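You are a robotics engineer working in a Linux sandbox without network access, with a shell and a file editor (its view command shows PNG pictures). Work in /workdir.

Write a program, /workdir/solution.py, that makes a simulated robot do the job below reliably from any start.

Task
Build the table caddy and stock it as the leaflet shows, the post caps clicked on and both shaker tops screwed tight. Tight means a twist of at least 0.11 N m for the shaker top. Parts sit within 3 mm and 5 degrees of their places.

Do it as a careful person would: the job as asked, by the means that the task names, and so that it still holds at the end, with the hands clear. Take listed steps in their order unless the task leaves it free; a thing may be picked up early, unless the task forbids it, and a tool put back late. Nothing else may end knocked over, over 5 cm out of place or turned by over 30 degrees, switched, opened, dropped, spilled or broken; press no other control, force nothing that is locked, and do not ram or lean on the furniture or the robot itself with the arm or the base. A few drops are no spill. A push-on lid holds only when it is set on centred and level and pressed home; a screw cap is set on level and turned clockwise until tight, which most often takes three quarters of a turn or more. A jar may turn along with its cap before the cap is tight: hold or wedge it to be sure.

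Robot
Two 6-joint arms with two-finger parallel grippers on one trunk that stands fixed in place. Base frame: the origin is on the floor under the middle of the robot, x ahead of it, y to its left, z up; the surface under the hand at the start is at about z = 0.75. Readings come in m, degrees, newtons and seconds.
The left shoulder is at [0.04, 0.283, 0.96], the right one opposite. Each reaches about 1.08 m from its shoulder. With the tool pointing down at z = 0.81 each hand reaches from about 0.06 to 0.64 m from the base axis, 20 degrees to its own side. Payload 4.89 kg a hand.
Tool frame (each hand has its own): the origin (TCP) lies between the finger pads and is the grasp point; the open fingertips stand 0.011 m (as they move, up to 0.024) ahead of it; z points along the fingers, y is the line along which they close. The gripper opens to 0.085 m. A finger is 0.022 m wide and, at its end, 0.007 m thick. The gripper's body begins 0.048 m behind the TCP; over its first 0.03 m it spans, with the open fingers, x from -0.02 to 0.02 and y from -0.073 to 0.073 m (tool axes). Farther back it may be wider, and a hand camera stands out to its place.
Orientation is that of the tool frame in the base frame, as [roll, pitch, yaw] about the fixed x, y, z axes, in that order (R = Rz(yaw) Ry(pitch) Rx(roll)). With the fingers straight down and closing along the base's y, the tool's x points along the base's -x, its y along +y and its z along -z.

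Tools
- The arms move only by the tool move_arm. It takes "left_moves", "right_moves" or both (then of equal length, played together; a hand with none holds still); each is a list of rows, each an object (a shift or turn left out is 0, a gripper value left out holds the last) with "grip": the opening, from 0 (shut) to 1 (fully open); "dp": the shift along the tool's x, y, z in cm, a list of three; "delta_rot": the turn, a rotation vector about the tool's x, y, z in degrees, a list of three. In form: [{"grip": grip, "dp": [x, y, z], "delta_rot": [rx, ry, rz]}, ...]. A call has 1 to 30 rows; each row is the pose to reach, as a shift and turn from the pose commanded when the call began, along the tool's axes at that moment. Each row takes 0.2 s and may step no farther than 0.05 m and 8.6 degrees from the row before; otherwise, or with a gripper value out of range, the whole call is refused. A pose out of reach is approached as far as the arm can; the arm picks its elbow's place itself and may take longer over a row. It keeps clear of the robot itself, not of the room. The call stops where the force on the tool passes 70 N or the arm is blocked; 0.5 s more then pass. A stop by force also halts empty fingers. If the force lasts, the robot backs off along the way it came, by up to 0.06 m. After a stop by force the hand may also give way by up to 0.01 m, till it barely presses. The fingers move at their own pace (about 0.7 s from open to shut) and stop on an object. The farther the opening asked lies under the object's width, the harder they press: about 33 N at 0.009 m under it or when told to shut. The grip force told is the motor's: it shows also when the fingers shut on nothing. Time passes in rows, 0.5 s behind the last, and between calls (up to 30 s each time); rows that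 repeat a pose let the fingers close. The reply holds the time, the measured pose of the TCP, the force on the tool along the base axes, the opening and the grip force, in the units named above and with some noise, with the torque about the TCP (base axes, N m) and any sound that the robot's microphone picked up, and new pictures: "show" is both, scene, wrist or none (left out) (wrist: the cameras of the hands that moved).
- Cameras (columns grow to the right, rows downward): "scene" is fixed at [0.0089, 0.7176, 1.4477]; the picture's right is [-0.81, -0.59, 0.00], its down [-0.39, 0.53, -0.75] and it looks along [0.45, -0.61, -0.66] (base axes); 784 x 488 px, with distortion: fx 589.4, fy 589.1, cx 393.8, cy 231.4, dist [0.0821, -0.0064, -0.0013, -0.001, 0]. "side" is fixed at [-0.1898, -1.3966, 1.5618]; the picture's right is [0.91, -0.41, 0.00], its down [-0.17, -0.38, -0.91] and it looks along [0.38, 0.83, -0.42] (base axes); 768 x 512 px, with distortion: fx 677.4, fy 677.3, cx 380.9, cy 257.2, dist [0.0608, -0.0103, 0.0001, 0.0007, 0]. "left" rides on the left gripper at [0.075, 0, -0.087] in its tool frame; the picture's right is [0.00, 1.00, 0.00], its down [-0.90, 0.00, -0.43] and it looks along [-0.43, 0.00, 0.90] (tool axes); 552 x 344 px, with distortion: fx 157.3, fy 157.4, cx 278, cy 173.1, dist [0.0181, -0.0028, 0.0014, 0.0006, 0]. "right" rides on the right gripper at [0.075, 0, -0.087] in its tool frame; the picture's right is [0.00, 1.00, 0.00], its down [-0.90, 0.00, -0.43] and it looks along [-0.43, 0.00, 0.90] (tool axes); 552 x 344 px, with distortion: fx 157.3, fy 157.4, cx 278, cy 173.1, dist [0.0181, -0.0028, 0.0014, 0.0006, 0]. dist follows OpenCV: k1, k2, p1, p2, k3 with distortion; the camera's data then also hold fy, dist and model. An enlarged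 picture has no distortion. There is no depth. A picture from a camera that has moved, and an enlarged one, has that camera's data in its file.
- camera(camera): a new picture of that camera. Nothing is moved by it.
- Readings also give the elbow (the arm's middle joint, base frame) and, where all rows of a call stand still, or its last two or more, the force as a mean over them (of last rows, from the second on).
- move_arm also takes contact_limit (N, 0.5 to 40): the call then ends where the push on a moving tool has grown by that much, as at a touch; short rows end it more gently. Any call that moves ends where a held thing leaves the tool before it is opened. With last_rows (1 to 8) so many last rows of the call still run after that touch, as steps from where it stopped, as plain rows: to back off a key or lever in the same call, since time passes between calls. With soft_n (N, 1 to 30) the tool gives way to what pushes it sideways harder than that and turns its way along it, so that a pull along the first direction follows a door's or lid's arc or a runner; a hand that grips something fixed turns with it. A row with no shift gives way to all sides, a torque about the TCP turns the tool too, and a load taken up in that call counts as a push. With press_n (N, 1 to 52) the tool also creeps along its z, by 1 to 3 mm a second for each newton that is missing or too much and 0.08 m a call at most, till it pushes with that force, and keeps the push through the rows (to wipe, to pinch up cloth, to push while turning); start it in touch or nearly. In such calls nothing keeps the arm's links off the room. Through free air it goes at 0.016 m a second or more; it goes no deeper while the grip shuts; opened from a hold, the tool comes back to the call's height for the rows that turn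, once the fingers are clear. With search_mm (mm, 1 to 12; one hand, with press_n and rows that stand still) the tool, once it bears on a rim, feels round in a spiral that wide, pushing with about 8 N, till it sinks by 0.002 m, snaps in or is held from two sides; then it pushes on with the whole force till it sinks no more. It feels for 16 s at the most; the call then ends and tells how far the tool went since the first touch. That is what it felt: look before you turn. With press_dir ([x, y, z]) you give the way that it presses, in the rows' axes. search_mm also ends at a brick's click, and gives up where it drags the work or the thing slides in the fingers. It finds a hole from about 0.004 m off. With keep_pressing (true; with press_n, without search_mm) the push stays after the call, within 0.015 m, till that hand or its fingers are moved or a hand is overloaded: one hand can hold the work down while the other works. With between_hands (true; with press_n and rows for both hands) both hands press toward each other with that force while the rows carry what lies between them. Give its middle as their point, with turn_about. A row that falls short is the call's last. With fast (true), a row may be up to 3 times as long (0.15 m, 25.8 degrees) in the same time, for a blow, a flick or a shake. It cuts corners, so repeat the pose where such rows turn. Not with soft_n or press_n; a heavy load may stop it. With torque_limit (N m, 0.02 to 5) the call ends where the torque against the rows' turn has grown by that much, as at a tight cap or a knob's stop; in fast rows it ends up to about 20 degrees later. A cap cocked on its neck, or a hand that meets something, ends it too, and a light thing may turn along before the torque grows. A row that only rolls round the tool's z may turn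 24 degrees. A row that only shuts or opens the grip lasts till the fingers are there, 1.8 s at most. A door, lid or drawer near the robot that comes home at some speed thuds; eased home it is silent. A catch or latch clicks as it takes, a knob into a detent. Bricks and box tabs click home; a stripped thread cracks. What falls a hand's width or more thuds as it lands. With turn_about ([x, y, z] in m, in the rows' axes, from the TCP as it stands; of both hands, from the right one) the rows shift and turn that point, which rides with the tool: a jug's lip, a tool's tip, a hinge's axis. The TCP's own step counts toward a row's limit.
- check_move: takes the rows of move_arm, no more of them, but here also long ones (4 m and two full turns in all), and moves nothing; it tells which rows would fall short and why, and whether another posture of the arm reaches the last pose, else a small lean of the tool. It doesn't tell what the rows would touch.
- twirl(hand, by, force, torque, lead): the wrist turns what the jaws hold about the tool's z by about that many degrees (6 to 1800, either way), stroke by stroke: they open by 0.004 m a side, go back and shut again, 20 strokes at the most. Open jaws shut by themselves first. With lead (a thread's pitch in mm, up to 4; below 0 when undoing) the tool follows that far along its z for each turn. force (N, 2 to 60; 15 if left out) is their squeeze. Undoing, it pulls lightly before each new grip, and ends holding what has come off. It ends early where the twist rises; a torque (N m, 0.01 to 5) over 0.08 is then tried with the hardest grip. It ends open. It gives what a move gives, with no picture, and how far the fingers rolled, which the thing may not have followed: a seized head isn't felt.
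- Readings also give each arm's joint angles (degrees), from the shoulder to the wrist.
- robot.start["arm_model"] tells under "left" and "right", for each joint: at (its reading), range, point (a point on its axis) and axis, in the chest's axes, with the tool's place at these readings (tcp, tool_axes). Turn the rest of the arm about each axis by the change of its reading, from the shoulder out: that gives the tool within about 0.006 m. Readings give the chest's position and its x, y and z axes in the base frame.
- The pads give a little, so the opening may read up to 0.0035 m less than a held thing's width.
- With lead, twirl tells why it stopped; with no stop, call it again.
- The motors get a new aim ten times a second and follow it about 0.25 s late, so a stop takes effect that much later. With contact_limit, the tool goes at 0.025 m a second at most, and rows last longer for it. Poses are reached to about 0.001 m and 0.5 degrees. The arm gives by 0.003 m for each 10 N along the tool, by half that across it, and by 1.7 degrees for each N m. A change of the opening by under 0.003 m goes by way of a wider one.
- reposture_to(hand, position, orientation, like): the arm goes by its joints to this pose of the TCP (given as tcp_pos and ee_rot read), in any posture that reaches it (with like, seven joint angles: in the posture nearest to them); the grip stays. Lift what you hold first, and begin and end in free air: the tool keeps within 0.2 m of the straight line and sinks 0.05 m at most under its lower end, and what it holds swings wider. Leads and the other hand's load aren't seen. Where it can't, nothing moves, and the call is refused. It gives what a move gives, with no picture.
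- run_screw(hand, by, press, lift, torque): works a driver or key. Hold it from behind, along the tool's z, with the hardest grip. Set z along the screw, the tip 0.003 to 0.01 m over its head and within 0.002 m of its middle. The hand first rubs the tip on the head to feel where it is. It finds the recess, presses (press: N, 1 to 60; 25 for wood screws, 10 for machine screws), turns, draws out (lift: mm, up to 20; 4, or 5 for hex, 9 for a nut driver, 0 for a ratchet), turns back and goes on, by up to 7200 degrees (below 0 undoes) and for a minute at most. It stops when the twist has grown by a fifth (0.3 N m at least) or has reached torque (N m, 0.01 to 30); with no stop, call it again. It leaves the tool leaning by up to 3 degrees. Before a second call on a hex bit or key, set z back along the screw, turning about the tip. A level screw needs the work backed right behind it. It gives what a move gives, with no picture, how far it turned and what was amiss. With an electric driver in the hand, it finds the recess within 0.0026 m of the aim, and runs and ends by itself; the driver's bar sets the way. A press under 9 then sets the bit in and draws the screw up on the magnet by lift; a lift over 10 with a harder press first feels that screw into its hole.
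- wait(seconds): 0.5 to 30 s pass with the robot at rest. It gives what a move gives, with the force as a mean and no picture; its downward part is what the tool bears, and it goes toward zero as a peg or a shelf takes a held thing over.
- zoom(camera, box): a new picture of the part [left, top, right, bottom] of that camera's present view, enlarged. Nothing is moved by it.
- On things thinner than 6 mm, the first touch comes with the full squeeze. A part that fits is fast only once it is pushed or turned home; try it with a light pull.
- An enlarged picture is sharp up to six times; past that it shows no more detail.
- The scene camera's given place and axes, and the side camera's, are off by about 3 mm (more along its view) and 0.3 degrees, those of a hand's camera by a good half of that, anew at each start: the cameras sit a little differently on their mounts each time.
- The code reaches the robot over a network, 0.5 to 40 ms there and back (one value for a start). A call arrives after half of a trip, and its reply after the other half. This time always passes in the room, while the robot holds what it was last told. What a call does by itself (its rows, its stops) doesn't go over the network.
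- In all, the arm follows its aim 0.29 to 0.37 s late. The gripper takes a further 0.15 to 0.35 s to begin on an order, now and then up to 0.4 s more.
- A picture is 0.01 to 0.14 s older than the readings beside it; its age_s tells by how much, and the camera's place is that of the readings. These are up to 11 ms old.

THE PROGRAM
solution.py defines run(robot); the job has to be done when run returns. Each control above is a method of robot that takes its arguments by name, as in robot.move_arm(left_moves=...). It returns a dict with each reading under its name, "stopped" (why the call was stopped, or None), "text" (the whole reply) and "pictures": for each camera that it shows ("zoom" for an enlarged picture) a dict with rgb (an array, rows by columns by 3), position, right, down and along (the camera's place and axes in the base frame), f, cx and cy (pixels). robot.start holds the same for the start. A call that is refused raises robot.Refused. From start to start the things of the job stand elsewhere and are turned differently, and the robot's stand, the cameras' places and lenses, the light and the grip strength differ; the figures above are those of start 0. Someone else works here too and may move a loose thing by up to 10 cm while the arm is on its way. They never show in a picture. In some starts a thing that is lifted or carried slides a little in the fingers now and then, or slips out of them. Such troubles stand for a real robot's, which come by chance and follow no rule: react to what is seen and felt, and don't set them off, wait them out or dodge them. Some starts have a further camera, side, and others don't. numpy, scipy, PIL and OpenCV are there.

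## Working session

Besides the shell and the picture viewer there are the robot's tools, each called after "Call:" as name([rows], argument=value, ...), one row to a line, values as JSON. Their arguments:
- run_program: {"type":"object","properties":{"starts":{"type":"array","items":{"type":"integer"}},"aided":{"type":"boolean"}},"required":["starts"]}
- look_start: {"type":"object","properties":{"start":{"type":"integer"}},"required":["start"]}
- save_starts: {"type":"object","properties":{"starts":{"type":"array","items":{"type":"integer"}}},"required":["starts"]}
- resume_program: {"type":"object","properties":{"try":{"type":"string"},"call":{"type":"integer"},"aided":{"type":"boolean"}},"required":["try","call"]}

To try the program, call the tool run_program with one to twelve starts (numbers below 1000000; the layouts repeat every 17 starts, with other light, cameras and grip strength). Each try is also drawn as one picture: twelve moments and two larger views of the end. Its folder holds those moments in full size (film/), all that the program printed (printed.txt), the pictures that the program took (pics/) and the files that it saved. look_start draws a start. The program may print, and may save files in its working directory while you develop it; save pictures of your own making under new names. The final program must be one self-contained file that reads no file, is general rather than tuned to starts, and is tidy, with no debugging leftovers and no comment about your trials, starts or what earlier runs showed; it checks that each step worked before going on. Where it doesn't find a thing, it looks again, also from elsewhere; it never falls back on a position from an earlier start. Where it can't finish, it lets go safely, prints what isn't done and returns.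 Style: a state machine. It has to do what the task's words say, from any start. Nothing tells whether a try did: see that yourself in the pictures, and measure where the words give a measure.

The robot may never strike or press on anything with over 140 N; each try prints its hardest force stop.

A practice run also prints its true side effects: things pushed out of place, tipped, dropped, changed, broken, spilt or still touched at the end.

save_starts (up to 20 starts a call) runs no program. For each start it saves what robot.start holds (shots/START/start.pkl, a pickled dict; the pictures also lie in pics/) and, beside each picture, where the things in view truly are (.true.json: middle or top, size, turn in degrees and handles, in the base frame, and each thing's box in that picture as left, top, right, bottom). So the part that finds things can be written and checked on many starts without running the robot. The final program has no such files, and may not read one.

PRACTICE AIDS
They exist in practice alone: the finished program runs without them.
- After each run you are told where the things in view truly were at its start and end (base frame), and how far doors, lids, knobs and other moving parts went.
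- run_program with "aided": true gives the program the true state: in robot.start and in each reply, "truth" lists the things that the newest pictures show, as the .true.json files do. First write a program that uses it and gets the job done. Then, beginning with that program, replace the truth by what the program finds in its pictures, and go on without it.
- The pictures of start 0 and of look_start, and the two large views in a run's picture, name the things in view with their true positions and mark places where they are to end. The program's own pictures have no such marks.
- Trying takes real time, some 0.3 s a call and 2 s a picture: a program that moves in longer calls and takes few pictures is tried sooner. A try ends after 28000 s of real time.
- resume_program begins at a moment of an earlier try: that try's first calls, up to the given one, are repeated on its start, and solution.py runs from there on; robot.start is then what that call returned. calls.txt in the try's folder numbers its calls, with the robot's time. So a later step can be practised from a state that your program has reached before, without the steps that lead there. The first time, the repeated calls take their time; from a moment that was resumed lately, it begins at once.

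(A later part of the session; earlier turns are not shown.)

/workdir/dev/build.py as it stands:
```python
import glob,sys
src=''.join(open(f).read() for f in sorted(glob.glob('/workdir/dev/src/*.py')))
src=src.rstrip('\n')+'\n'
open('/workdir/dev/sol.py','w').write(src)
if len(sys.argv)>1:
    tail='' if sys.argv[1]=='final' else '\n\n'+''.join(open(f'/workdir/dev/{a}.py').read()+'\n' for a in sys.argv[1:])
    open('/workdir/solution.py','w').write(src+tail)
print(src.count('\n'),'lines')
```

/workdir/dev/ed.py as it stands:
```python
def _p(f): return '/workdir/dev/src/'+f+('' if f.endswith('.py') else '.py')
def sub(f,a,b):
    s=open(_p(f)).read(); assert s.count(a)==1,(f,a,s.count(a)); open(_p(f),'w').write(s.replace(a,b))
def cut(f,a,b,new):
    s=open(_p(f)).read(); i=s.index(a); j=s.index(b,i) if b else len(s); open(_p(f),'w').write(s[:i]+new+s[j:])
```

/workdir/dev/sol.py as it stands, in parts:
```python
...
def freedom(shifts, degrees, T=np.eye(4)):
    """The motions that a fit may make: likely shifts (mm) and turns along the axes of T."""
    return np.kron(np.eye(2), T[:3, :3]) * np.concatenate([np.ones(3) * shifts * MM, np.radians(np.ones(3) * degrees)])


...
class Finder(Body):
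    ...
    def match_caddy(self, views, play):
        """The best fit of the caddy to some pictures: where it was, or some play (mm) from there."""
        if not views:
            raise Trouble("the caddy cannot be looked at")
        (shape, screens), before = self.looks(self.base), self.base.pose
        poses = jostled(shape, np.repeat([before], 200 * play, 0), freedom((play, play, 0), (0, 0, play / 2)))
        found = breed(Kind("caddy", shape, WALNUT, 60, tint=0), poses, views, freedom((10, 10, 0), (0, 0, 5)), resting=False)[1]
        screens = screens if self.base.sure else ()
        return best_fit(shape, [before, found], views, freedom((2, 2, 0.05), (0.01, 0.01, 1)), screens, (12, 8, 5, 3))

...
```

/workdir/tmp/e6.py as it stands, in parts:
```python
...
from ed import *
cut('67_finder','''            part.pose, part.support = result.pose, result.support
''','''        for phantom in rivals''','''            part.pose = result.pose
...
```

```bash
cd /workdir; grep -v "^    " runs/047_start77/log.txt | head -70 | cut -c1-170
```

```text
== 658 recover 1105s real 1047 cpu 1 shaker top
== 662 choose 1113s real 1056 cpu 2 shaker top
== 662 resume 1113s real 1056 cpu 2 shaker top
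 > 668 match_caddy BASE sup 0.50 n 2106 d=(-2.3 -29.7 0.1) r=(-0.1 0.0 -12.7) (412.7 124.8 749.9) yaw -101.9 tilt 0.0 
!! 668 Trouble: the caddy is not where it was.
== 668 recover 1118s real 1065 cpu 3 shaker top
== 672 relocate 1124s real 1069 cpu 3 shaker top
 > 687 match_caddy BASE sup 0.57 n 4245 d=(-2.2 -29.0 0.2) r=(-0.1 -0.0 -12.7) (413.4 124.7 750.1) yaw -101.9 tilt 0.0 
 > 693 match_caddy BASE sup 0.54 n 2506 d=(0.1 -0.4 0.1) r=(-0.1 0.0 0.0) (412.9 124.7 750.2) yaw -101.9 tilt 0.1 
== 693 choose 1145s real 1101 cpu 7 shaker top
== 693 resume 1145s real 1101 cpu 7 shaker top
 > 699 match_caddy BASE sup 0.55 n 2428 d=(-0.1 -0.3 0.1) r=(-0.1 -0.0 0.0) (412.6 124.8 750.3) yaw -101.9 tilt 0.2 
 > 703 study TOP sup 0.85 n 235 d=(-4.5 0.1 1.4) r=(-0.9 -0.1 88.5) (370.3 40.6 838.2) yaw -163.7 tilt 0.2 col 0.93
 > seize shaker top left cost 3.9 open 49 tool (370.3 40.5 867.7) yaw -133.7 tilt 179.8 grasp (0.0 0.0 29.6) yaw 180.0 tilt 180.0
 > 705 still_there TOP sup 0.83 n 127 d=(-0.3 -0.2 0.0) r=(0.0 -0.0 -0.0) (370.2 40.9 838.2) yaw -103.7 tilt 0.2 
== 708 screw 1168s real 1134 cpu 11 shaker top
== 743 choose 1279s real 1340 cpu 11 shaker top
== 743 inspect 1279s real 1340 cpu 11 
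 > 753 match_caddy BASE sup 0.53 n 2410 d=(0.4 0.8 -0.6) r=(-0.0 0.0 0.3) (413.3 124.3 749.6) yaw -101.6 tilt 0.2 
 > 753 examine SHAKER sup 0.77 n 371 d=(0.2 -1.9 -0.3) r=(0.1 0.0 -6.9) (403.3 212.2 767.4) yaw -108.5 tilt 0.2 
 > 753 examine SHAKER sup 0.78 n 390 d=(-0.2 -2.1 -0.3) r=(-0.0 -0.0 -3.4) (369.3 47.4 767.5) yaw -104.9 tilt 0.3 
== 753 adjust 1284s real 1349 cpu 14 
 > seize shaker left cost 3.7 open 49 tool (403.6 212.2 863.2) yaw 161.5 tilt 179.8 grasp (0.0 0.0 95.8) yaw 180.0 tilt 180.0
 > 755 still_there SHAKER sup 0.78 n 187 d=(-0.2 0.6 0.1) r=(0.0 0.0 -0.1) (404.0 212.3 767.6) yaw -108.6 tilt 0.2 
 > seize shaker left cost 2.6 open 49 tool (369.7 47.4 863.3) yaw -179.9 tilt 179.7 grasp (0.0 0.0 95.8) yaw -165.0 tilt 180.0
 > 762 still_there SHAKER sup 0.72 n 192 d=(-0.5 0.2 0.2) r=(0.0 -0.0 0.8) (369.7 47.8 767.7) yaw -104.2 tilt 0.2 
== 767 inspect 1317s real 1377 cpu 15 
 > 777 match_caddy BASE sup 0.54 n 2627 d=(0.1 -0.2 0.6) r=(0.0 -0.0 -0.1) (413.1 124.2 750.2) yaw -101.6 tilt 0.2 
 > 777 examine SHAKER sup 0.77 n 311 d=(-0.8 0.1 -0.2) r=(0.0 0.0 -0.5) (405.4 212.8 768.1) yaw -102.1 tilt 0.2 
 > 777 examine SHAKER sup 0.74 n 380 d=(0.6 -1.4 -0.2) r=(0.1 -0.0 -0.0) (369.6 46.3 768.2) yaw -101.7 tilt 0.1 
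== 777 choose 1322s real 1386 cpu 17 
== 777 take 1322s real 1386 cpu 17 sugar carton
 > seize sugar carton right cost 1.7 open 53 tool (452.9 -154.4 828.0) yaw -89.9 tilt 135.0 grasp (59.3 0.0 70.1) yaw 0.0 tilt 135.0
 > 779 still_there CARTON sup 0.88 n 80 d=(0.5 0.1 0.1) r=(-0.1 -0.1 -0.1) (452.6 -94.6 758.0) yaw 90.0 tilt 0.1 
== 784 carry 1343s real 1401 cpu 21 sugar carton
 > 785 refit_load CARTON sup 0.65 n 81 d=(0.0 -0.2 0.2) r=(0.2 -0.2 -0.4) (452.2 -95.1 889.3) yaw -90.0 tilt 0.4 
== 789 choose 1352s real 1410 cpu 21 sugar carton
== 789 take 1352s real 1410 cpu 21 sugar carton
 > 793 study CARTON sup 0.64 n 200 d=(0.4 0.7 -0.2) r=(-0.0 -0.2 0.3) (384.3 -128.0 758.2) yaw -59.8 tilt 0.2 col 0.93
 > seize sugar carton right cost 4.8 open 53 tool (354.4 -77.2 836.2) yaw -59.8 tilt 171.2 grasp (59.0 0.0 78.1) yaw 180.0 tilt 171.2
 > 795 still_there CARTON sup 0.73 n 23 d=(-0.1 -0.0 -0.0) r=(-0.0 -0.0 -0.0) (384.2 -127.9 758.2) yaw -59.8 tilt 0.2 
== 799 carry 1369s real 1429 cpu 23 sugar carton
== 801 fit 1376s real 1436 cpu 23 sugar carton
 > 802 refit_load CARTON sup 0.83 n 47 d=(1.1 0.4 -2.0) r=(-0.1 -0.5 -0.1) (387.6 131.6 947.9) yaw 78.2 tilt 3.7 
== 813 choose 1399s real 1461 cpu 26 sugar carton
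== 813 inspect 1399s real 1461 cpu 26 
 > 822 match_caddy BASE sup 0.54 n 2871 d=(-0.4 0.1 0.1) r=(-0.1 -0.0 -0.0) (413.2 124.6 750.3) yaw -101.7 tilt 0.3 
 > 822 examine CARTON sup 0.92 n 91 d=(-6.3 0.8 -0.0) r=(0.0 0.0 0.3) (388.7 136.1 768.4) yaw -101.4 tilt 0.2 
== 822 adjust 1412s real 1475 cpu 30 
== 828 inspect 1430s real 1489 cpu 30 
 > 836 match_caddy BASE sup 0.56 n 2735 d=(0.2 0.1 -0.2) r=(-0.0 -0.0 0.0) (413.3 124.3 750.1) yaw -101.6 tilt 0.3 
 > 836 examine CARTON sup 0.83 n 109 d=(0.4 0.0 -0.3) r=(0.0 0.0 -0.3) (386.6 129.4 767.9) yaw -101.9 tilt 0.3 
== 836 choose 1435s real 1496 cpu 32 
== 836 take 1435s real 1496 cpu 32 napkin wad
 > seize napkin wad right cost 5.1 open 52 tool (525.4 -155.6 862.7) yaw -89.8 tilt 169.4 grasp (60.1 0.0 104.3) yaw 0.0 tilt 169.5
 > 838 still_there WAD sup 0.71 n 74 d=(0.9 0.4 -0.0) r=(-0.0 -0.0 0.2) (525.0 -94.4 758.5) yaw 90.4 tilt 0.2 
== 841 carry 1449s real 1504 cpu 33 napkin wad
== 842 fit 1452s real 1508 cpu 34 napkin wad
 > 845 match_caddy BASE sup 0.57 n 1442 d=(0.1 -0.2 0.2) r=(0.0 -0.0 -0.0) (413.1 124.3 750.4) yaw -101.6 tilt 0.3 
 > 847 refit_load WAD sup 0.65 n 215 d=(0.3 -0.1 -0.4) r=(-0.0 -0.2 0.2) (440.7 116.6 948.2) yaw -101.4 tilt 2.7 
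== 858 choose 1477s real 1529 cpu 35 napkin wad
== 858 inspect 1477s real 1529 cpu 35 
 > 868 match_caddy BASE sup 0.55 n 2314 d=(-0.0 0.0 -0.4) r=(-0.0 -0.0 0.0) (413.1 124.3 749.9) yaw -101.6 tilt 0.3 
 > 868 examine CARTON sup 0.88 n 158 d=(0.3 0.0 -0.2) r=(0.0 0.0 -0.3) (386.4 129.5 767.9) yaw -101.9 tilt 0.3 
 > 868 examine WAD sup 0.64 n 223 d=(2.1 -0.5 0.6) r=(-0.1 0.0 0.4) (439.0 116.8 768.4) yaw -101.3 tilt 0.4 
== 868 adjust 1482s real 1537 cpu 37 
== 875 inspect 1502s real 1554 cpu 40 
 > 885 match_caddy BASE sup 0.52 n 2558 d=(-0.4 -0.3 -0.1) r=(-0.1 0.0 0.1) (412.9 124.8 749.8) yaw -101.5 tilt 0.4 
 > 885 examine CARTON sup 0.85 n 160 d=(0.6 0.1 0.1) r=(0.1 0.1 -0.3) (386.3 129.6 768.1) yaw -101.8 tilt 0.3 
 > 885 examine WAD sup 0.62 n 227 d=(-0.0 0.6 0.9) r=(-0.0 -0.1 0.0) (440.2 119.2 768.5) yaw -101.5 tilt 0.4 
```

```bash
cd /workdir; ls runs | tail -3; cat > tmp/e7.py <<'E'
import sys; sys.path.insert(0,'dev')
from ed import *
sub('67_finder','freedom((2, 2, 0.05), (0.01, 0.01, 1)), screens','freedom((2, 2, 0.02), (0, 0, 1)), screens')
E
python3 tmp/e7.py; python3 dev/build.py xd; free -m | head -2
```

```text
045_start84
046_start77
047_start77
2312 lines
               total        used        free      shared  buff/cache   available
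Mem:            3987         304        3763          13          86        3682
```

View /workdir/runs/047_start77/film.png

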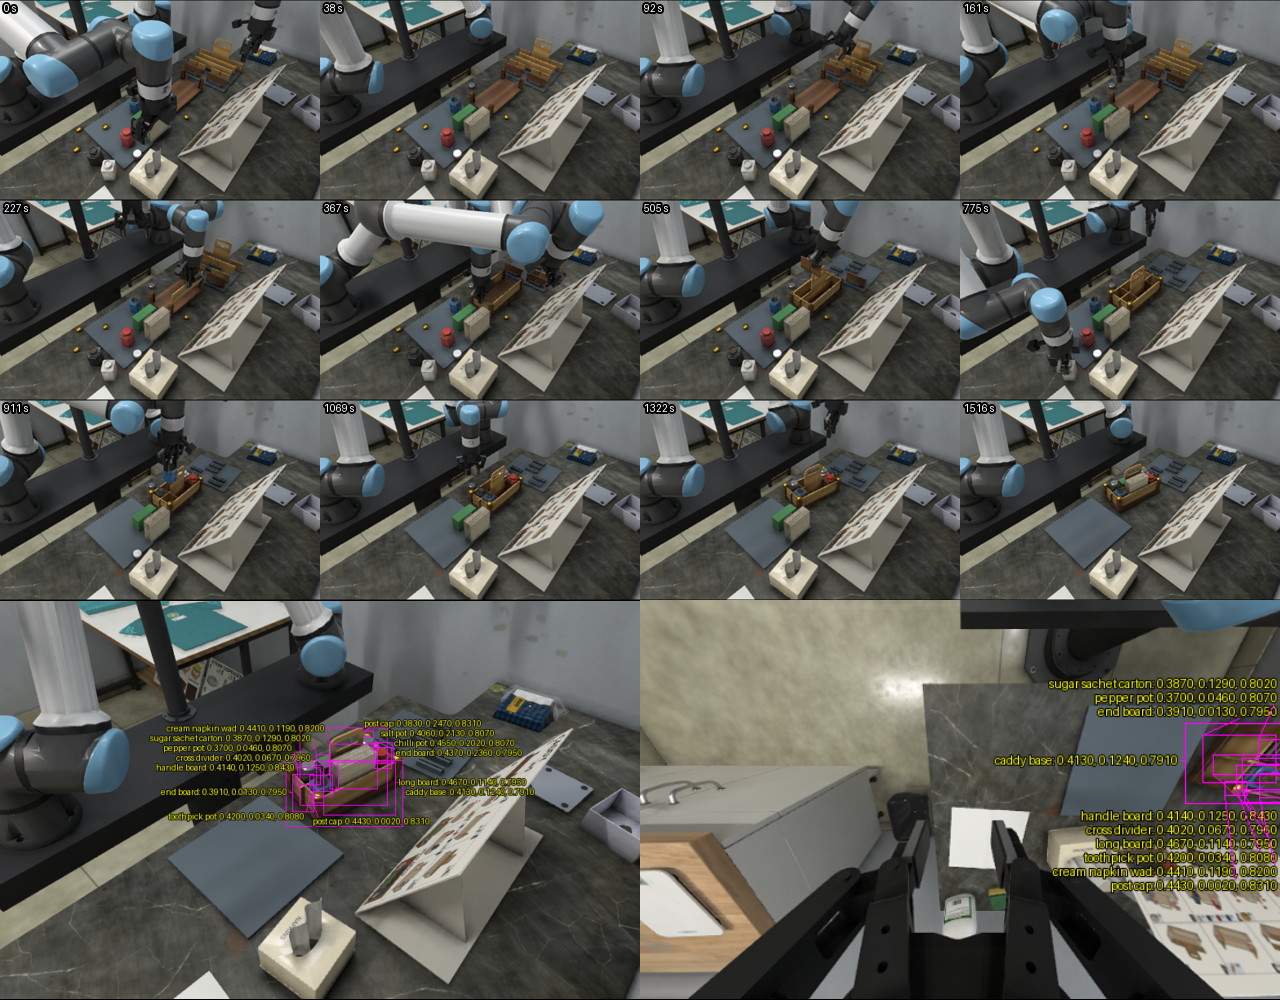

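```bash
cd /workdir && python3 dev/build.py xd && wc -l solution.py dev/src/*.py && ls
```

```text
2312 lines
  2435 solution.py
   124 dev/src/10_geom.py
   143 dev/src/20_shape.py
   158 dev/src/30_parts.py
   187 dev/src/40_sight.py
   205 dev/src/45_find.py
   236 dev/src/50_arm.py
   164 dev/src/60_world.py
   139 dev/src/65_moves.py
   220 dev/src/67_finder.py
    61 dev/src/70_grasp.py
   228 dev/src/75_hands.py
   163 dev/src/80_fitter.py
   284 dev/src/90_job.py
  4747 total
dev
pics
runs
shots
solution.py
start0
tmp
```

Call:
run_program(starts=[87,90,91,93,94,97,99,101])

```text
start 87: the program ran to its end; ended at 1533 s after 955 calls; force stops 0; side effects: none; picture: runs/048_start87/film.png
truly, at the start (base frame, m): caddy base middle [0.592, 0.181, 0.791], turned -94.0 degrees; handle board middle [0.532, 0.548, 0.833], turned -1.0 degrees; long board middle [0.531, 0.508, 0.785], turned -1.0 degrees; end board middle [0.462, 0.423, 0.785], turned -1.0 degrees; cross divider middle [0.462, 0.38, 0.785], turned -1.0 degrees; long board middle [0.531, 0.465, 0.785], turned -1.0 degrees; end board middle [0.598, 0.421, 0.785], turned -1.0 degrees; cross divider middle [0.597, 0.378, 0.785], turned -1.0 degrees; salt pot middle [0.407, -0.29, 0.789], turned 46.0 degrees; pepper pot middle [0.41, 0.061, 0.793], turned 28.0 degrees; chilli pot middle [0.427, -0.049, 0.797], turned -176.0 degrees; toothpick pot middle [0.687, -0.082, 0.79], turned -94.0 degrees; sugar sachet carton middle [0.598, -0.212, 0.792], turned -167.0 degrees; cream napkin wad middle [0.619, -0.041, 0.81], turned -92.0 degrees; post cap middle [0.465, 0.292, 0.757], turned -55.0 degrees; post cap middle [0.462, 0.135, 0.757], turned -152.0 degrees
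truly, at the end (base frame, m): caddy base middle [0.593, 0.18, 0.791], turned -94.0 degrees; handle board middle [0.594, 0.18, 0.843], turned -94.0 degrees; long board middle [0.538, 0.183, 0.795], turned -94.0 degrees; end board middle [0.585, 0.066, 0.795], turned -5.0 degrees; cross divider middle [0.59, 0.122, 0.795], turned -3.0 degrees; long board middle [0.648, 0.176, 0.795], turned -94.0 degrees; end board middle [0.602, 0.294, 0.795], turned -4.0 degrees; cross divider middle [0.598, 0.238, 0.795], turned -3.0 degrees; salt pot middle [0.572, 0.265, 0.807], turned 173.0 degrees; pepper pot middle [0.56, 0.098, 0.807], turned -7.0 degrees; chilli pot middle [0.624, 0.262, 0.807], turned -94.0 degrees; toothpick pot middle [0.613, 0.094, 0.808], turned 86.0 degrees; sugar sachet carton middle [0.566, 0.182, 0.802], turned 86.0 degrees; cream napkin wad middle [0.621, 0.178, 0.82], turned -95.0 degrees; post cap middle [0.656, 0.29, 0.831], turned -86.0 degrees; post cap middle [0.547, 0.298, 0.831], turned -104.0 degrees
590 Trouble: the toothpick pot has shifted in the fingers.
669 Trouble: the shaker top does not rest on its pot.
683 Trouble: the fingers did not close on the shaker top.
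832 Trouble: the sugar carton slipped out of the fingers.
955 The caddy is built and stocked.

start 90: the program ran to its end; ended at 1359 s after 821 calls; force stops 0; side effects: none; picture: runs/048_start90/film.png
truly, at the start (base frame, m): caddy base middle [0.533, 0.118, 0.791], turned 15.0 degrees; handle board middle [0.556, 0.443, 0.833], turned -6.0 degrees; long board middle [0.552, 0.403, 0.785], turned -6.0 degrees; end board middle [0.475, 0.325, 0.785], turned -6.0 degrees; cross divider middle [0.47, 0.282, 0.785], turned -6.0 degrees; long board middle [0.547, 0.36, 0.785], turned -6.0 degrees; end board middle [0.61, 0.31, 0.785], turned -6.0 degrees; cross divider middle [0.606, 0.267, 0.785], turned -6.0 degrees; salt pot middle [0.559, -0.397, 0.789], turned 49.0 degrees; pepper pot middle [0.401, -0.415, 0.789], turned 136.0 degrees; chilli pot middle [0.559, -0.255, 0.797], turned -23.0 degrees; toothpick pot middle [0.6, -0.321, 0.798], turned 74.0 degrees; sugar sachet carton middle [0.552, -0.099, 0.792], turned 113.0 degrees; cream napkin wad middle [0.625, -0.145, 0.81], turned -90.0 degrees; post cap middle [0.383, -0.148, 0.763], turned 71.0 degrees; post cap middle [0.48, -0.033, 0.757], turned 175.0 degrees
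truly, at the end (base frame, m): caddy base middle [0.533, 0.118, 0.791], turned 15.0 degrees; handle board middle [0.533, 0.117, 0.843], turned 15.0 degrees; long board middle [0.518, 0.171, 0.795], turned -165.0 degrees; end board middle [0.423, 0.087, 0.795], turned -75.0 degrees; cross divider middle [0.476, 0.101, 0.795], turned -73.0 degrees; long board middle [0.547, 0.065, 0.795], turned 15.0 degrees; end board middle [0.643, 0.147, 0.795], turned -75.0 degrees; cross divider middle [0.589, 0.132, 0.795], turned -75.0 degrees; salt pot middle [0.608, 0.164, 0.807], turned 15.0 degrees; pepper pot middle [0.445, 0.12, 0.807], turned -165.0 degrees; chilli pot middle [0.622, 0.113, 0.807], turned 105.0 degrees; toothpick pot middle [0.459, 0.069, 0.808], turned -165.0 degrees; sugar sachet carton middle [0.526, 0.143, 0.802], turned -165.0 degrees; cream napkin wad middle [0.54, 0.09, 0.82], turned -165.0 degrees; post cap middle [0.437, 0.035, 0.831], turned 34.0 degrees; post cap middle [0.657, 0.095, 0.831], turned -142.0 degrees
821 The caddy is built and stocked.

start 91: the program ran to its end; ended at 1152 s after 715 calls; force stops 0; side effects: none; picture: runs/048_start91/film.png
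truly, at the start (base frame, m): caddy base middle [0.486, 0.137, 0.791], turned -41.0 degrees; handle board middle [0.497, 0.481, 0.833], turned 1.0 degrees; long board middle [0.498, 0.441, 0.785], turned 1.0 degrees; end board middle [0.431, 0.354, 0.785], turned 1.0 degrees; cross divider middle [0.431, 0.311, 0.785], turned 1.0 degrees; long board middle [0.498, 0.398, 0.785], turned 1.0 degrees; end board middle [0.567, 0.356, 0.785], turned 1.0 degrees; cross divider middle [0.567, 0.313, 0.785], turned 1.0 degrees; salt pot middle [0.471, -0.376, 0.789], turned 157.0 degrees; pepper pot middle [0.502, -0.326, 0.792], turned -88.0 degrees; chilli pot middle [0.503, -0.23, 0.797], turned -90.0 degrees; toothpick pot middle [0.575, -0.23, 0.798], turned -90.0 degrees; sugar sachet carton middle [0.501, -0.125, 0.792], turned 113.0 degrees; cream napkin wad middle [0.575, -0.095, 0.81], turned -90.0 degrees; post cap middle [0.602, -0.329, 0.757], turned 90.0 degrees; post cap middle [0.401, -0.065, 0.765], turned 84.0 degrees
truly, at the end (base frame, m): caddy base middle [0.486, 0.136, 0.791], turned -41.0 degrees; handle board middle [0.487, 0.136, 0.843], turned -41.0 degrees; long board middle [0.45, 0.095, 0.795], turned -41.0 degrees; end board middle [0.572, 0.061, 0.795], turned 49.0 degrees; cross divider middle [0.531, 0.098, 0.795], turned 49.0 degrees; long board middle [0.522, 0.178, 0.795], turned -41.0 degrees; end board middle [0.4, 0.21, 0.795], turned 49.0 degrees; cross divider middle [0.442, 0.174, 0.795], turned 49.0 degrees; salt pot middle [0.406, 0.171, 0.807], turned 139.0 degrees; pepper pot middle [0.38, 0.008, 0.789], turned -60.0 degrees; chilli pot middle [0.439, 0.211, 0.807], turned 50.0 degrees; toothpick pot middle [0.567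, 0.1, 0.808], turned -131.0 degrees; sugar sachet carton middle [0.501, -0.125, 0.792], turned 113.0 degrees; cream napkin wad middle [0.575, -0.095, 0.81], turned -90.0 degrees; post cap middle [0.436, 0.252, 0.831], turned 173.0 degrees; post cap middle [0.364, 0.17, 0.831], turned 139.0 degrees
356 Trouble: the divider slipped out of the fingers.
369 Trouble: the divider slipped out of the fingers.
494 Trouble: the post cap slipped out of the fingers.
640 Trouble: the toothpick pot has shifted in the fingers.
663 Trouble: the left arm cannot get out of the way.
669 Trouble: the left arm cannot get out of the way.
675 Trouble: the left arm cannot get out of the way.
681 Trouble: the left arm cannot get out of the way.
687 Trouble: the left arm cannot get out of the way.
693 Trouble: the left arm cannot get out of the way.
699 Trouble: the left arm cannot get out of the way.
705 Trouble: the left arm cannot get out of the way.
709 Trouble: the left arm cannot get out of the way.
715 Trouble: the left arm cannot get out of the way.
715 Not done: one pepper pot is not fitted; one shaker top is not fitted; one shaker top is not fitted; one sugar carton is not fitted; one napkin wad is not fitted.

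start 93: the program ran to its end; ended at 1479 s after 932 calls; force stops 0; side effects: none; picture: runs/048_start93/film.png
truly, at the start (base frame, m): caddy base middle [0.515, 0.185, 0.791], turned -90.0 degrees; handle board middle [0.458, 0.548, 0.833], turned 9.0 degrees; long board middle [0.465, 0.508, 0.785], turned 9.0 degrees; end board middle [0.412, 0.412, 0.785], turned 9.0 degrees; cross divider middle [0.419, 0.37, 0.785], turned 9.0 degrees; long board middle [0.472, 0.466, 0.785], turned 9.0 degrees; end board middle [0.546, 0.435, 0.785], turned 9.0 degrees; cross divider middle [0.553, 0.392, 0.785], turned 9.0 degrees; salt pot middle [0.625, 0.205, 0.789], turned -175.0 degrees; pepper pot middle [0.519, -0.324, 0.789], turned 52.0 degrees; chilli pot middle [0.528, -0.213, 0.797], turned 88.0 degrees; toothpick pot middle [0.333, -0.016, 0.798], turned 51.0 degrees; sugar sachet carton middle [0.434, -0.016, 0.792], turned 13.0 degrees; cream napkin wad middle [0.566, -0.037, 0.81], turned -87.0 degrees; post cap middle [0.362, 0.134, 0.757], turned -35.0 degrees; post cap middle [0.648, -0.096, 0.757], turned -121.0 degrees
truly, at the end (base frame, m): caddy base middle [0.515, 0.185, 0.791], turned -90.0 degrees; handle board middle [0.516, 0.185, 0.843], turned -90.0 degrees; long board middle [0.46, 0.184, 0.795], turned -90.0 degrees; end board middle [0.515, 0.071, 0.795], turned -1.0 degrees; cross divider middle [0.516, 0.126, 0.795], turned 0.0 degrees; long board middle [0.57, 0.184, 0.795], turned -90.0 degrees; end board middle [0.516, 0.299, 0.795], turned -1.0 degrees; cross divider middle [0.516, 0.243, 0.795], turned 1.0 degrees; salt pot middle [0.49, 0.27, 0.807], turned 180.0 degrees; pepper pot middle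 [0.489, 0.101, 0.807], turned 89.0 degrees; chilli pot middle [0.542, 0.269, 0.807], turned -90.0 degrees; toothpick pot middle [0.541, 0.1, 0.808], turned -1.0 degrees; sugar sachet carton middle [0.489, 0.185, 0.802], turned 90.0 degrees; cream napkin wad middle [0.543, 0.184, 0.82], turned -91.0 degrees; post cap middle [0.57, 0.299, 0.831], turned 32.0 degrees; post cap middle [0.461, 0.299, 0.831], turned -25.0 degrees
411 Trouble: the post cap is not where it was.
582 Trouble: the chilli pot has shifted in the fingers.
712 Trouble: the shaker top has shifted in the fingers.
737 Trouble: the shaker top has shifted in the fingers.
932 The caddy is built and stocked.

start 94: the program ran to its end; ended at 1540 s after 951 calls; force stops 0; side effects: none; picture: runs/048_start94/film.png
truly, at the start (base frame, m): caddy base middle [0.444, 0.125, 0.791], turned -89.0 degrees; handle board middle [0.447, 0.488, 0.833], turned 5.0 degrees; long board middle [0.45, 0.447, 0.785], turned 5.0 degrees; end board middle [0.389, 0.356, 0.785], turned 5.0 degrees; cross divider middle [0.393, 0.313, 0.785], turned 5.0 degrees; long board middle [0.454, 0.405, 0.785], turned 5.0 degrees; end board middle [0.525, 0.367, 0.785], turned 5.0 degrees; cross divider middle [0.528, 0.324, 0.785], turned 5.0 degrees; salt pot middle [0.529, -0.332, 0.789], turned 43.0 degrees; pepper pot middle [0.45, -0.335, 0.789], turned 125.0 degrees; chilli pot middle [0.478, -0.208, 0.797], turned -166.0 degrees; toothpick pot middle [0.369, -0.072, 0.798], turned -66.0 degrees; sugar sachet carton middle [0.453, -0.095, 0.792], turned -90.0 degrees; cream napkin wad middle [0.525, -0.095, 0.81], turned -90.0 degrees; post cap middle [0.353, -0.224, 0.765], turned -4.0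 degrees; post cap middle [0.278, -0.303, 0.757], turned 28.0 degrees
truly, at the end (base frame, m): caddy base middle [0.415, 0.125, 0.791], turned -102.0 degrees; handle board middle [0.416, 0.125, 0.843], turned -102.0 degrees; long board middle [0.361, 0.136, 0.795], turned -102.0 degrees; end board middle [0.392, 0.013, 0.795], turned -12.0 degrees; cross divider middle [0.404, 0.067, 0.795], turned -13.0 degrees; long board middle [0.469, 0.115, 0.795], turned -102.0 degrees; end board middle [0.438, 0.236, 0.795], turned -12.0 degrees; cross divider middle [0.427, 0.183, 0.795], turned -12.0 degrees; salt pot middle [0.408, 0.212, 0.807], turned 78.0 degrees; pepper pot middle [0.373, 0.049, 0.807], turned 167.0 degrees; chilli pot middle [0.455, 0.201, 0.807], turned 168.0 degrees; toothpick pot middle [0.422, 0.036, 0.808], turned -14.0 degrees; sugar sachet carton middle [0.389, 0.131, 0.802], turned -102.0 degrees; cream napkin wad middle [0.442, 0.121, 0.82], turned 79.0 degrees; post cap middle [0.384, 0.248, 0.831], turned 100.0 degrees; post cap middle [0.339, 0.025, 0.831], turned -1.0 degrees
519 Trouble: the chilli pot has shifted in the fingers.
530 Trouble: the chilli pot has shifted in the fingers.
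591 Trouble: the chilli pot has shifted in the fingers.
699 Trouble: the shaker top slipped out of the fingers.
709 Trouble: the caddy is not where it was.
833 Trouble: the sugar carton has shifted in the fingers.
951 The caddy is built and stocked.

start 97: the program ran to its end; ended at 1023 s after 674 calls; force stops 0; side effects: none; picture: runs/048_start97/film.png
truly, at the start (base frame, m): caddy base middle [0.531, 0.104, 0.791], turned 0.0 degrees; handle board middle [0.549, 0.4, 0.833], turned -9.0 degrees; long board middle [0.542, 0.36, 0.785], turned -9.0 degrees; end board middle [0.462, 0.286, 0.785], turned -9.0 degrees; cross divider middle [0.455, 0.243, 0.785], turned -9.0 degrees; long board middle [0.536, 0.318, 0.785], turned -9.0 degrees; end board middle [0.596, 0.265, 0.785], turned -9.0 degrees; cross divider middle [0.59, 0.222, 0.785], turned -9.0 degrees; salt pot middle [0.484, -0.01, 0.789], turned 93.0 degrees; pepper pot middle [0.471, -0.179, 0.797], turned 150.0 degrees; chilli pot middle [0.44, -0.078, 0.789], turned 139.0 degrees; toothpick pot middle [0.547, -0.297, 0.798], turned -47.0 degrees; sugar sachet carton middle [0.545, -0.164, 0.792], turned 80.0 degrees; cream napkin wad middle [0.625, -0.195, 0.81], turned -90.0 degrees; post cap middle [0.384, -0.14, 0.763], turned -131.0 degrees; post cap middle [0.405, -0.246, 0.765], turned -77.0 degrees
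truly, at the end (base frame, m): caddy base middle [0.532, 0.103, 0.791], turned 0.0 degrees; handle board middle [0.533, 0.104, 0.843], turned 0.0 degrees; long board middle [0.532, 0.158, 0.795], turned 0.0 degrees; end board middle [0.419, 0.104, 0.795], turned -90.0 degrees; cross divider middle [0.474, 0.104, 0.795], turned -90.0 degrees; long board middle [0.533, 0.048, 0.795], turned 0.0 degrees; end board middle [0.647, 0.104, 0.795], turned -90.0 degrees; cross divider middle [0.591, 0.104, 0.795], turned -90.0 degrees; salt pot middle [0.484, -0.01, 0.789], turned 93.0 degrees; pepper pot middle [0.471, -0.179, 0.797], turned 150.0 degrees; chilli pot middle [0.44, -0.078, 0.789], turned 139.0 degrees; toothpick pot middle [0.547, -0.297, 0.798], turned -47.0 degrees; sugar sachet carton middle [0.545, -0.164, 0.792], turned 80.0 degrees; cream napkin wad middle [0.625, -0.195, 0.81], turned -90.0 degrees; post cap middle [0.578, -0.042, 0.757], turned 37.0 degrees; post cap middle [0.418, 0.158, 0.831], turned 42.0 degrees
180 Trouble: the long board slipped out of the fingers.
440 Trouble: the post cap slipped out of the fingers.
469 Trouble: the post cap did not click on.
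505 Trouble: the post cap slipped out of the fingers.
592 Trouble: the post cap did not click on.
624 Trouble: the post cap did not click on.
654 Trouble: the post cap did not click on.
666 Trouble: the post cap has been tried too often.
674 Not done: one post cap is not fitted; one salt pot is not fitted; one chilli pot is not fitted; one pepper pot is not fitted; one toothpick pot is not fitted; one shaker top is not fitted; one shaker top is not fitted; one sugar carton is not fitted; one napkin wad is not fitted.

start 99: the program ran to its end; ended at 1395 s after 825 calls; force stops 0; side effects: none; picture: runs/048_start99/film.png
truly, at the start (base frame, m): caddy base middle [0.627, 0.131, 0.791], turned -97.0 degrees; handle board middle [0.556, 0.514, 0.833], turned 14.0 degrees; long board middle [0.566, 0.475, 0.785], turned 14.0 degrees; end board middle [0.521, 0.375, 0.785], turned 14.0 degrees; cross divider middle [0.531, 0.333, 0.785], turned 14.0 degrees; long board middle [0.576, 0.433, 0.785], turned 14.0 degrees; end board middle [0.653, 0.408, 0.785], turned 14.0 degrees; cross divider middle [0.663, 0.366, 0.785], turned 14.0 degrees; salt pot middle [0.434, 0.015, 0.789], turned 100.0 degrees; pepper pot middle [0.448, -0.136, 0.797], turned -90.0 degrees; chilli pot middle [0.549, -0.24, 0.797], turned -10.0 degrees; toothpick pot middle [0.512, -0.044, 0.798], turned -84.0 degrees; sugar sachet carton middle [0.641, -0.365, 0.77], turned 9.0 degrees; cream napkin wad middle [0.675, -0.095, 0.81], turned -90.0 degrees; post cap middle [0.587, -0.168, 0.765], turned -40.0 degrees; post cap middle [0.505, 0.097, 0.757], turned -122.0 degrees
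truly, at the end (base frame, m): caddy base middle [0.628, 0.132, 0.791], turned -97.0 degrees; handle board middle [0.629, 0.132, 0.843], turned -97.0 degrees; long board middle [0.573, 0.138, 0.795], turned -97.0 degrees; end board middle [0.614, 0.019, 0.795], turned -8.0 degrees; cross divider middle [0.621, 0.074, 0.795], turned -6.0 degrees; long board middle [0.682, 0.126, 0.795], turned -97.0 degrees; end board middle [0.643, 0.245, 0.795], turned -8.0 degrees; cross divider middle [0.636, 0.19, 0.795], turned -6.0 degrees; salt pot middle [0.613, 0.219, 0.807], turned 83.0 degrees; pepper pot middle [0.591, 0.053, 0.807], turned -100.0 degrees; chilli pot middle [0.663, 0.213, 0.807], turned 82.0 degrees; toothpick pot middle [0.642, 0.045, 0.808], turned -98.0 degrees; sugar sachet carton middle [0.601, 0.134, 0.802], turned -97.0 degrees; cream napkin wad middle [0.655, 0.127, 0.82], turned -97.0 degrees; post cap middle [0.588, 0.252, 0.831], turned -10.0 degrees; post cap middle [0.696, 0.238, 0.831], turned -68.0 degrees
825 The caddy is built and stocked.

start 101: the program ran to its end; ended at 941 s after 617 calls; force stops 0; side effects: none; picture: runs/048_start101/film.png
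truly, at the start (base frame, m): caddy base middle [0.467, 0.135, 0.791], turned 92.0 degrees; handle board middle [0.455, 0.489, 0.833], turned -8.0 degrees; long board middle [0.449, 0.449, 0.785], turned -8.0 degrees; end board middle [0.37, 0.373, 0.785], turned -8.0 degrees; cross divider middle [0.364, 0.33, 0.785], turned -8.0 degrees; long board middle [0.443, 0.406, 0.785], turned -8.0 degrees; end board middle [0.505, 0.354, 0.785], turned -8.0 degrees; cross divider middle [0.499, 0.312, 0.785], turned -8.0 degrees; salt pot middle [0.399, -0.16, 0.797], turned -21.0 degrees; pepper pot middle [0.342, 0.037, 0.789], turned 94.0 degrees; chilli pot middle [0.513, -0.196, 0.797], turned 81.0 degrees; toothpick pot middle [0.566, -0.302, 0.794], turned -106.0 degrees; sugar sachet carton middle [0.313, 0.166, 0.784], turned 111.0 degrees; cream napkin wad middle [0.516, -0.099, 0.81], turned -92.0 degrees; post cap middle [0.574, 0.008, 0.757], turned 67.0 degrees; post cap middle [0.279, 0.015, 0.757], turned -161.0 degrees
truly, at the end (base frame, m): caddy base middle [0.467, 0.135, 0.791], turned 92.0 degrees; handle board middle [0.466, 0.135, 0.843], turned -88.0 degrees; long board middle [0.412, 0.133, 0.795], turned -88.0 degrees; end board middle [0.47, 0.021, 0.795], turned 2.0 degrees; cross divider middle [0.468, 0.076, 0.795], turned 2.0 degrees; long board middle [0.521, 0.138, 0.795], turned -88.0 degrees; end board middle [0.463, 0.249, 0.795], turned 2.0 degrees; cross divider middle [0.464, 0.194, 0.795], turned 2.0 degrees; salt pot middle [0.399, -0.16, 0.797], turned -21.0 degrees; pepper pot middle [0.342, 0.037, 0.789], turned 94.0 degrees; chilli pot middle [0.513, -0.196, 0.797], turned 81.0 degrees; toothpick pot middle [0.566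, -0.302, 0.794], turned -106.0 degrees; sugar sachet carton middle [0.313, 0.166, 0.784], turned 111.0 degrees; cream napkin wad middle [0.604, -0.109, 0.802], turned -90.0 degrees; post cap middle [0.408, 0.247, 0.831], turned 136.0 degrees; post cap middle [0.517, 0.251, 0.831], turned 152.0 degrees
486 Trouble: the post cap did not click on.
516 Trouble: the post cap did not click on.
546 Trouble: the post cap did not click on.
576 Trouble: the post cap did not click on.
606 Trouble: the post cap did not click on.
617 Not done: one post cap is not fitted; one salt pot is not fitted; one chilli pot is not fitted; one pepper pot is not fitted; one toothpick pot is not fitted; one shaker top is not fitted; one shaker top is not fitted; one sugar carton is not fitted; one napkin wad is not fitted.
```

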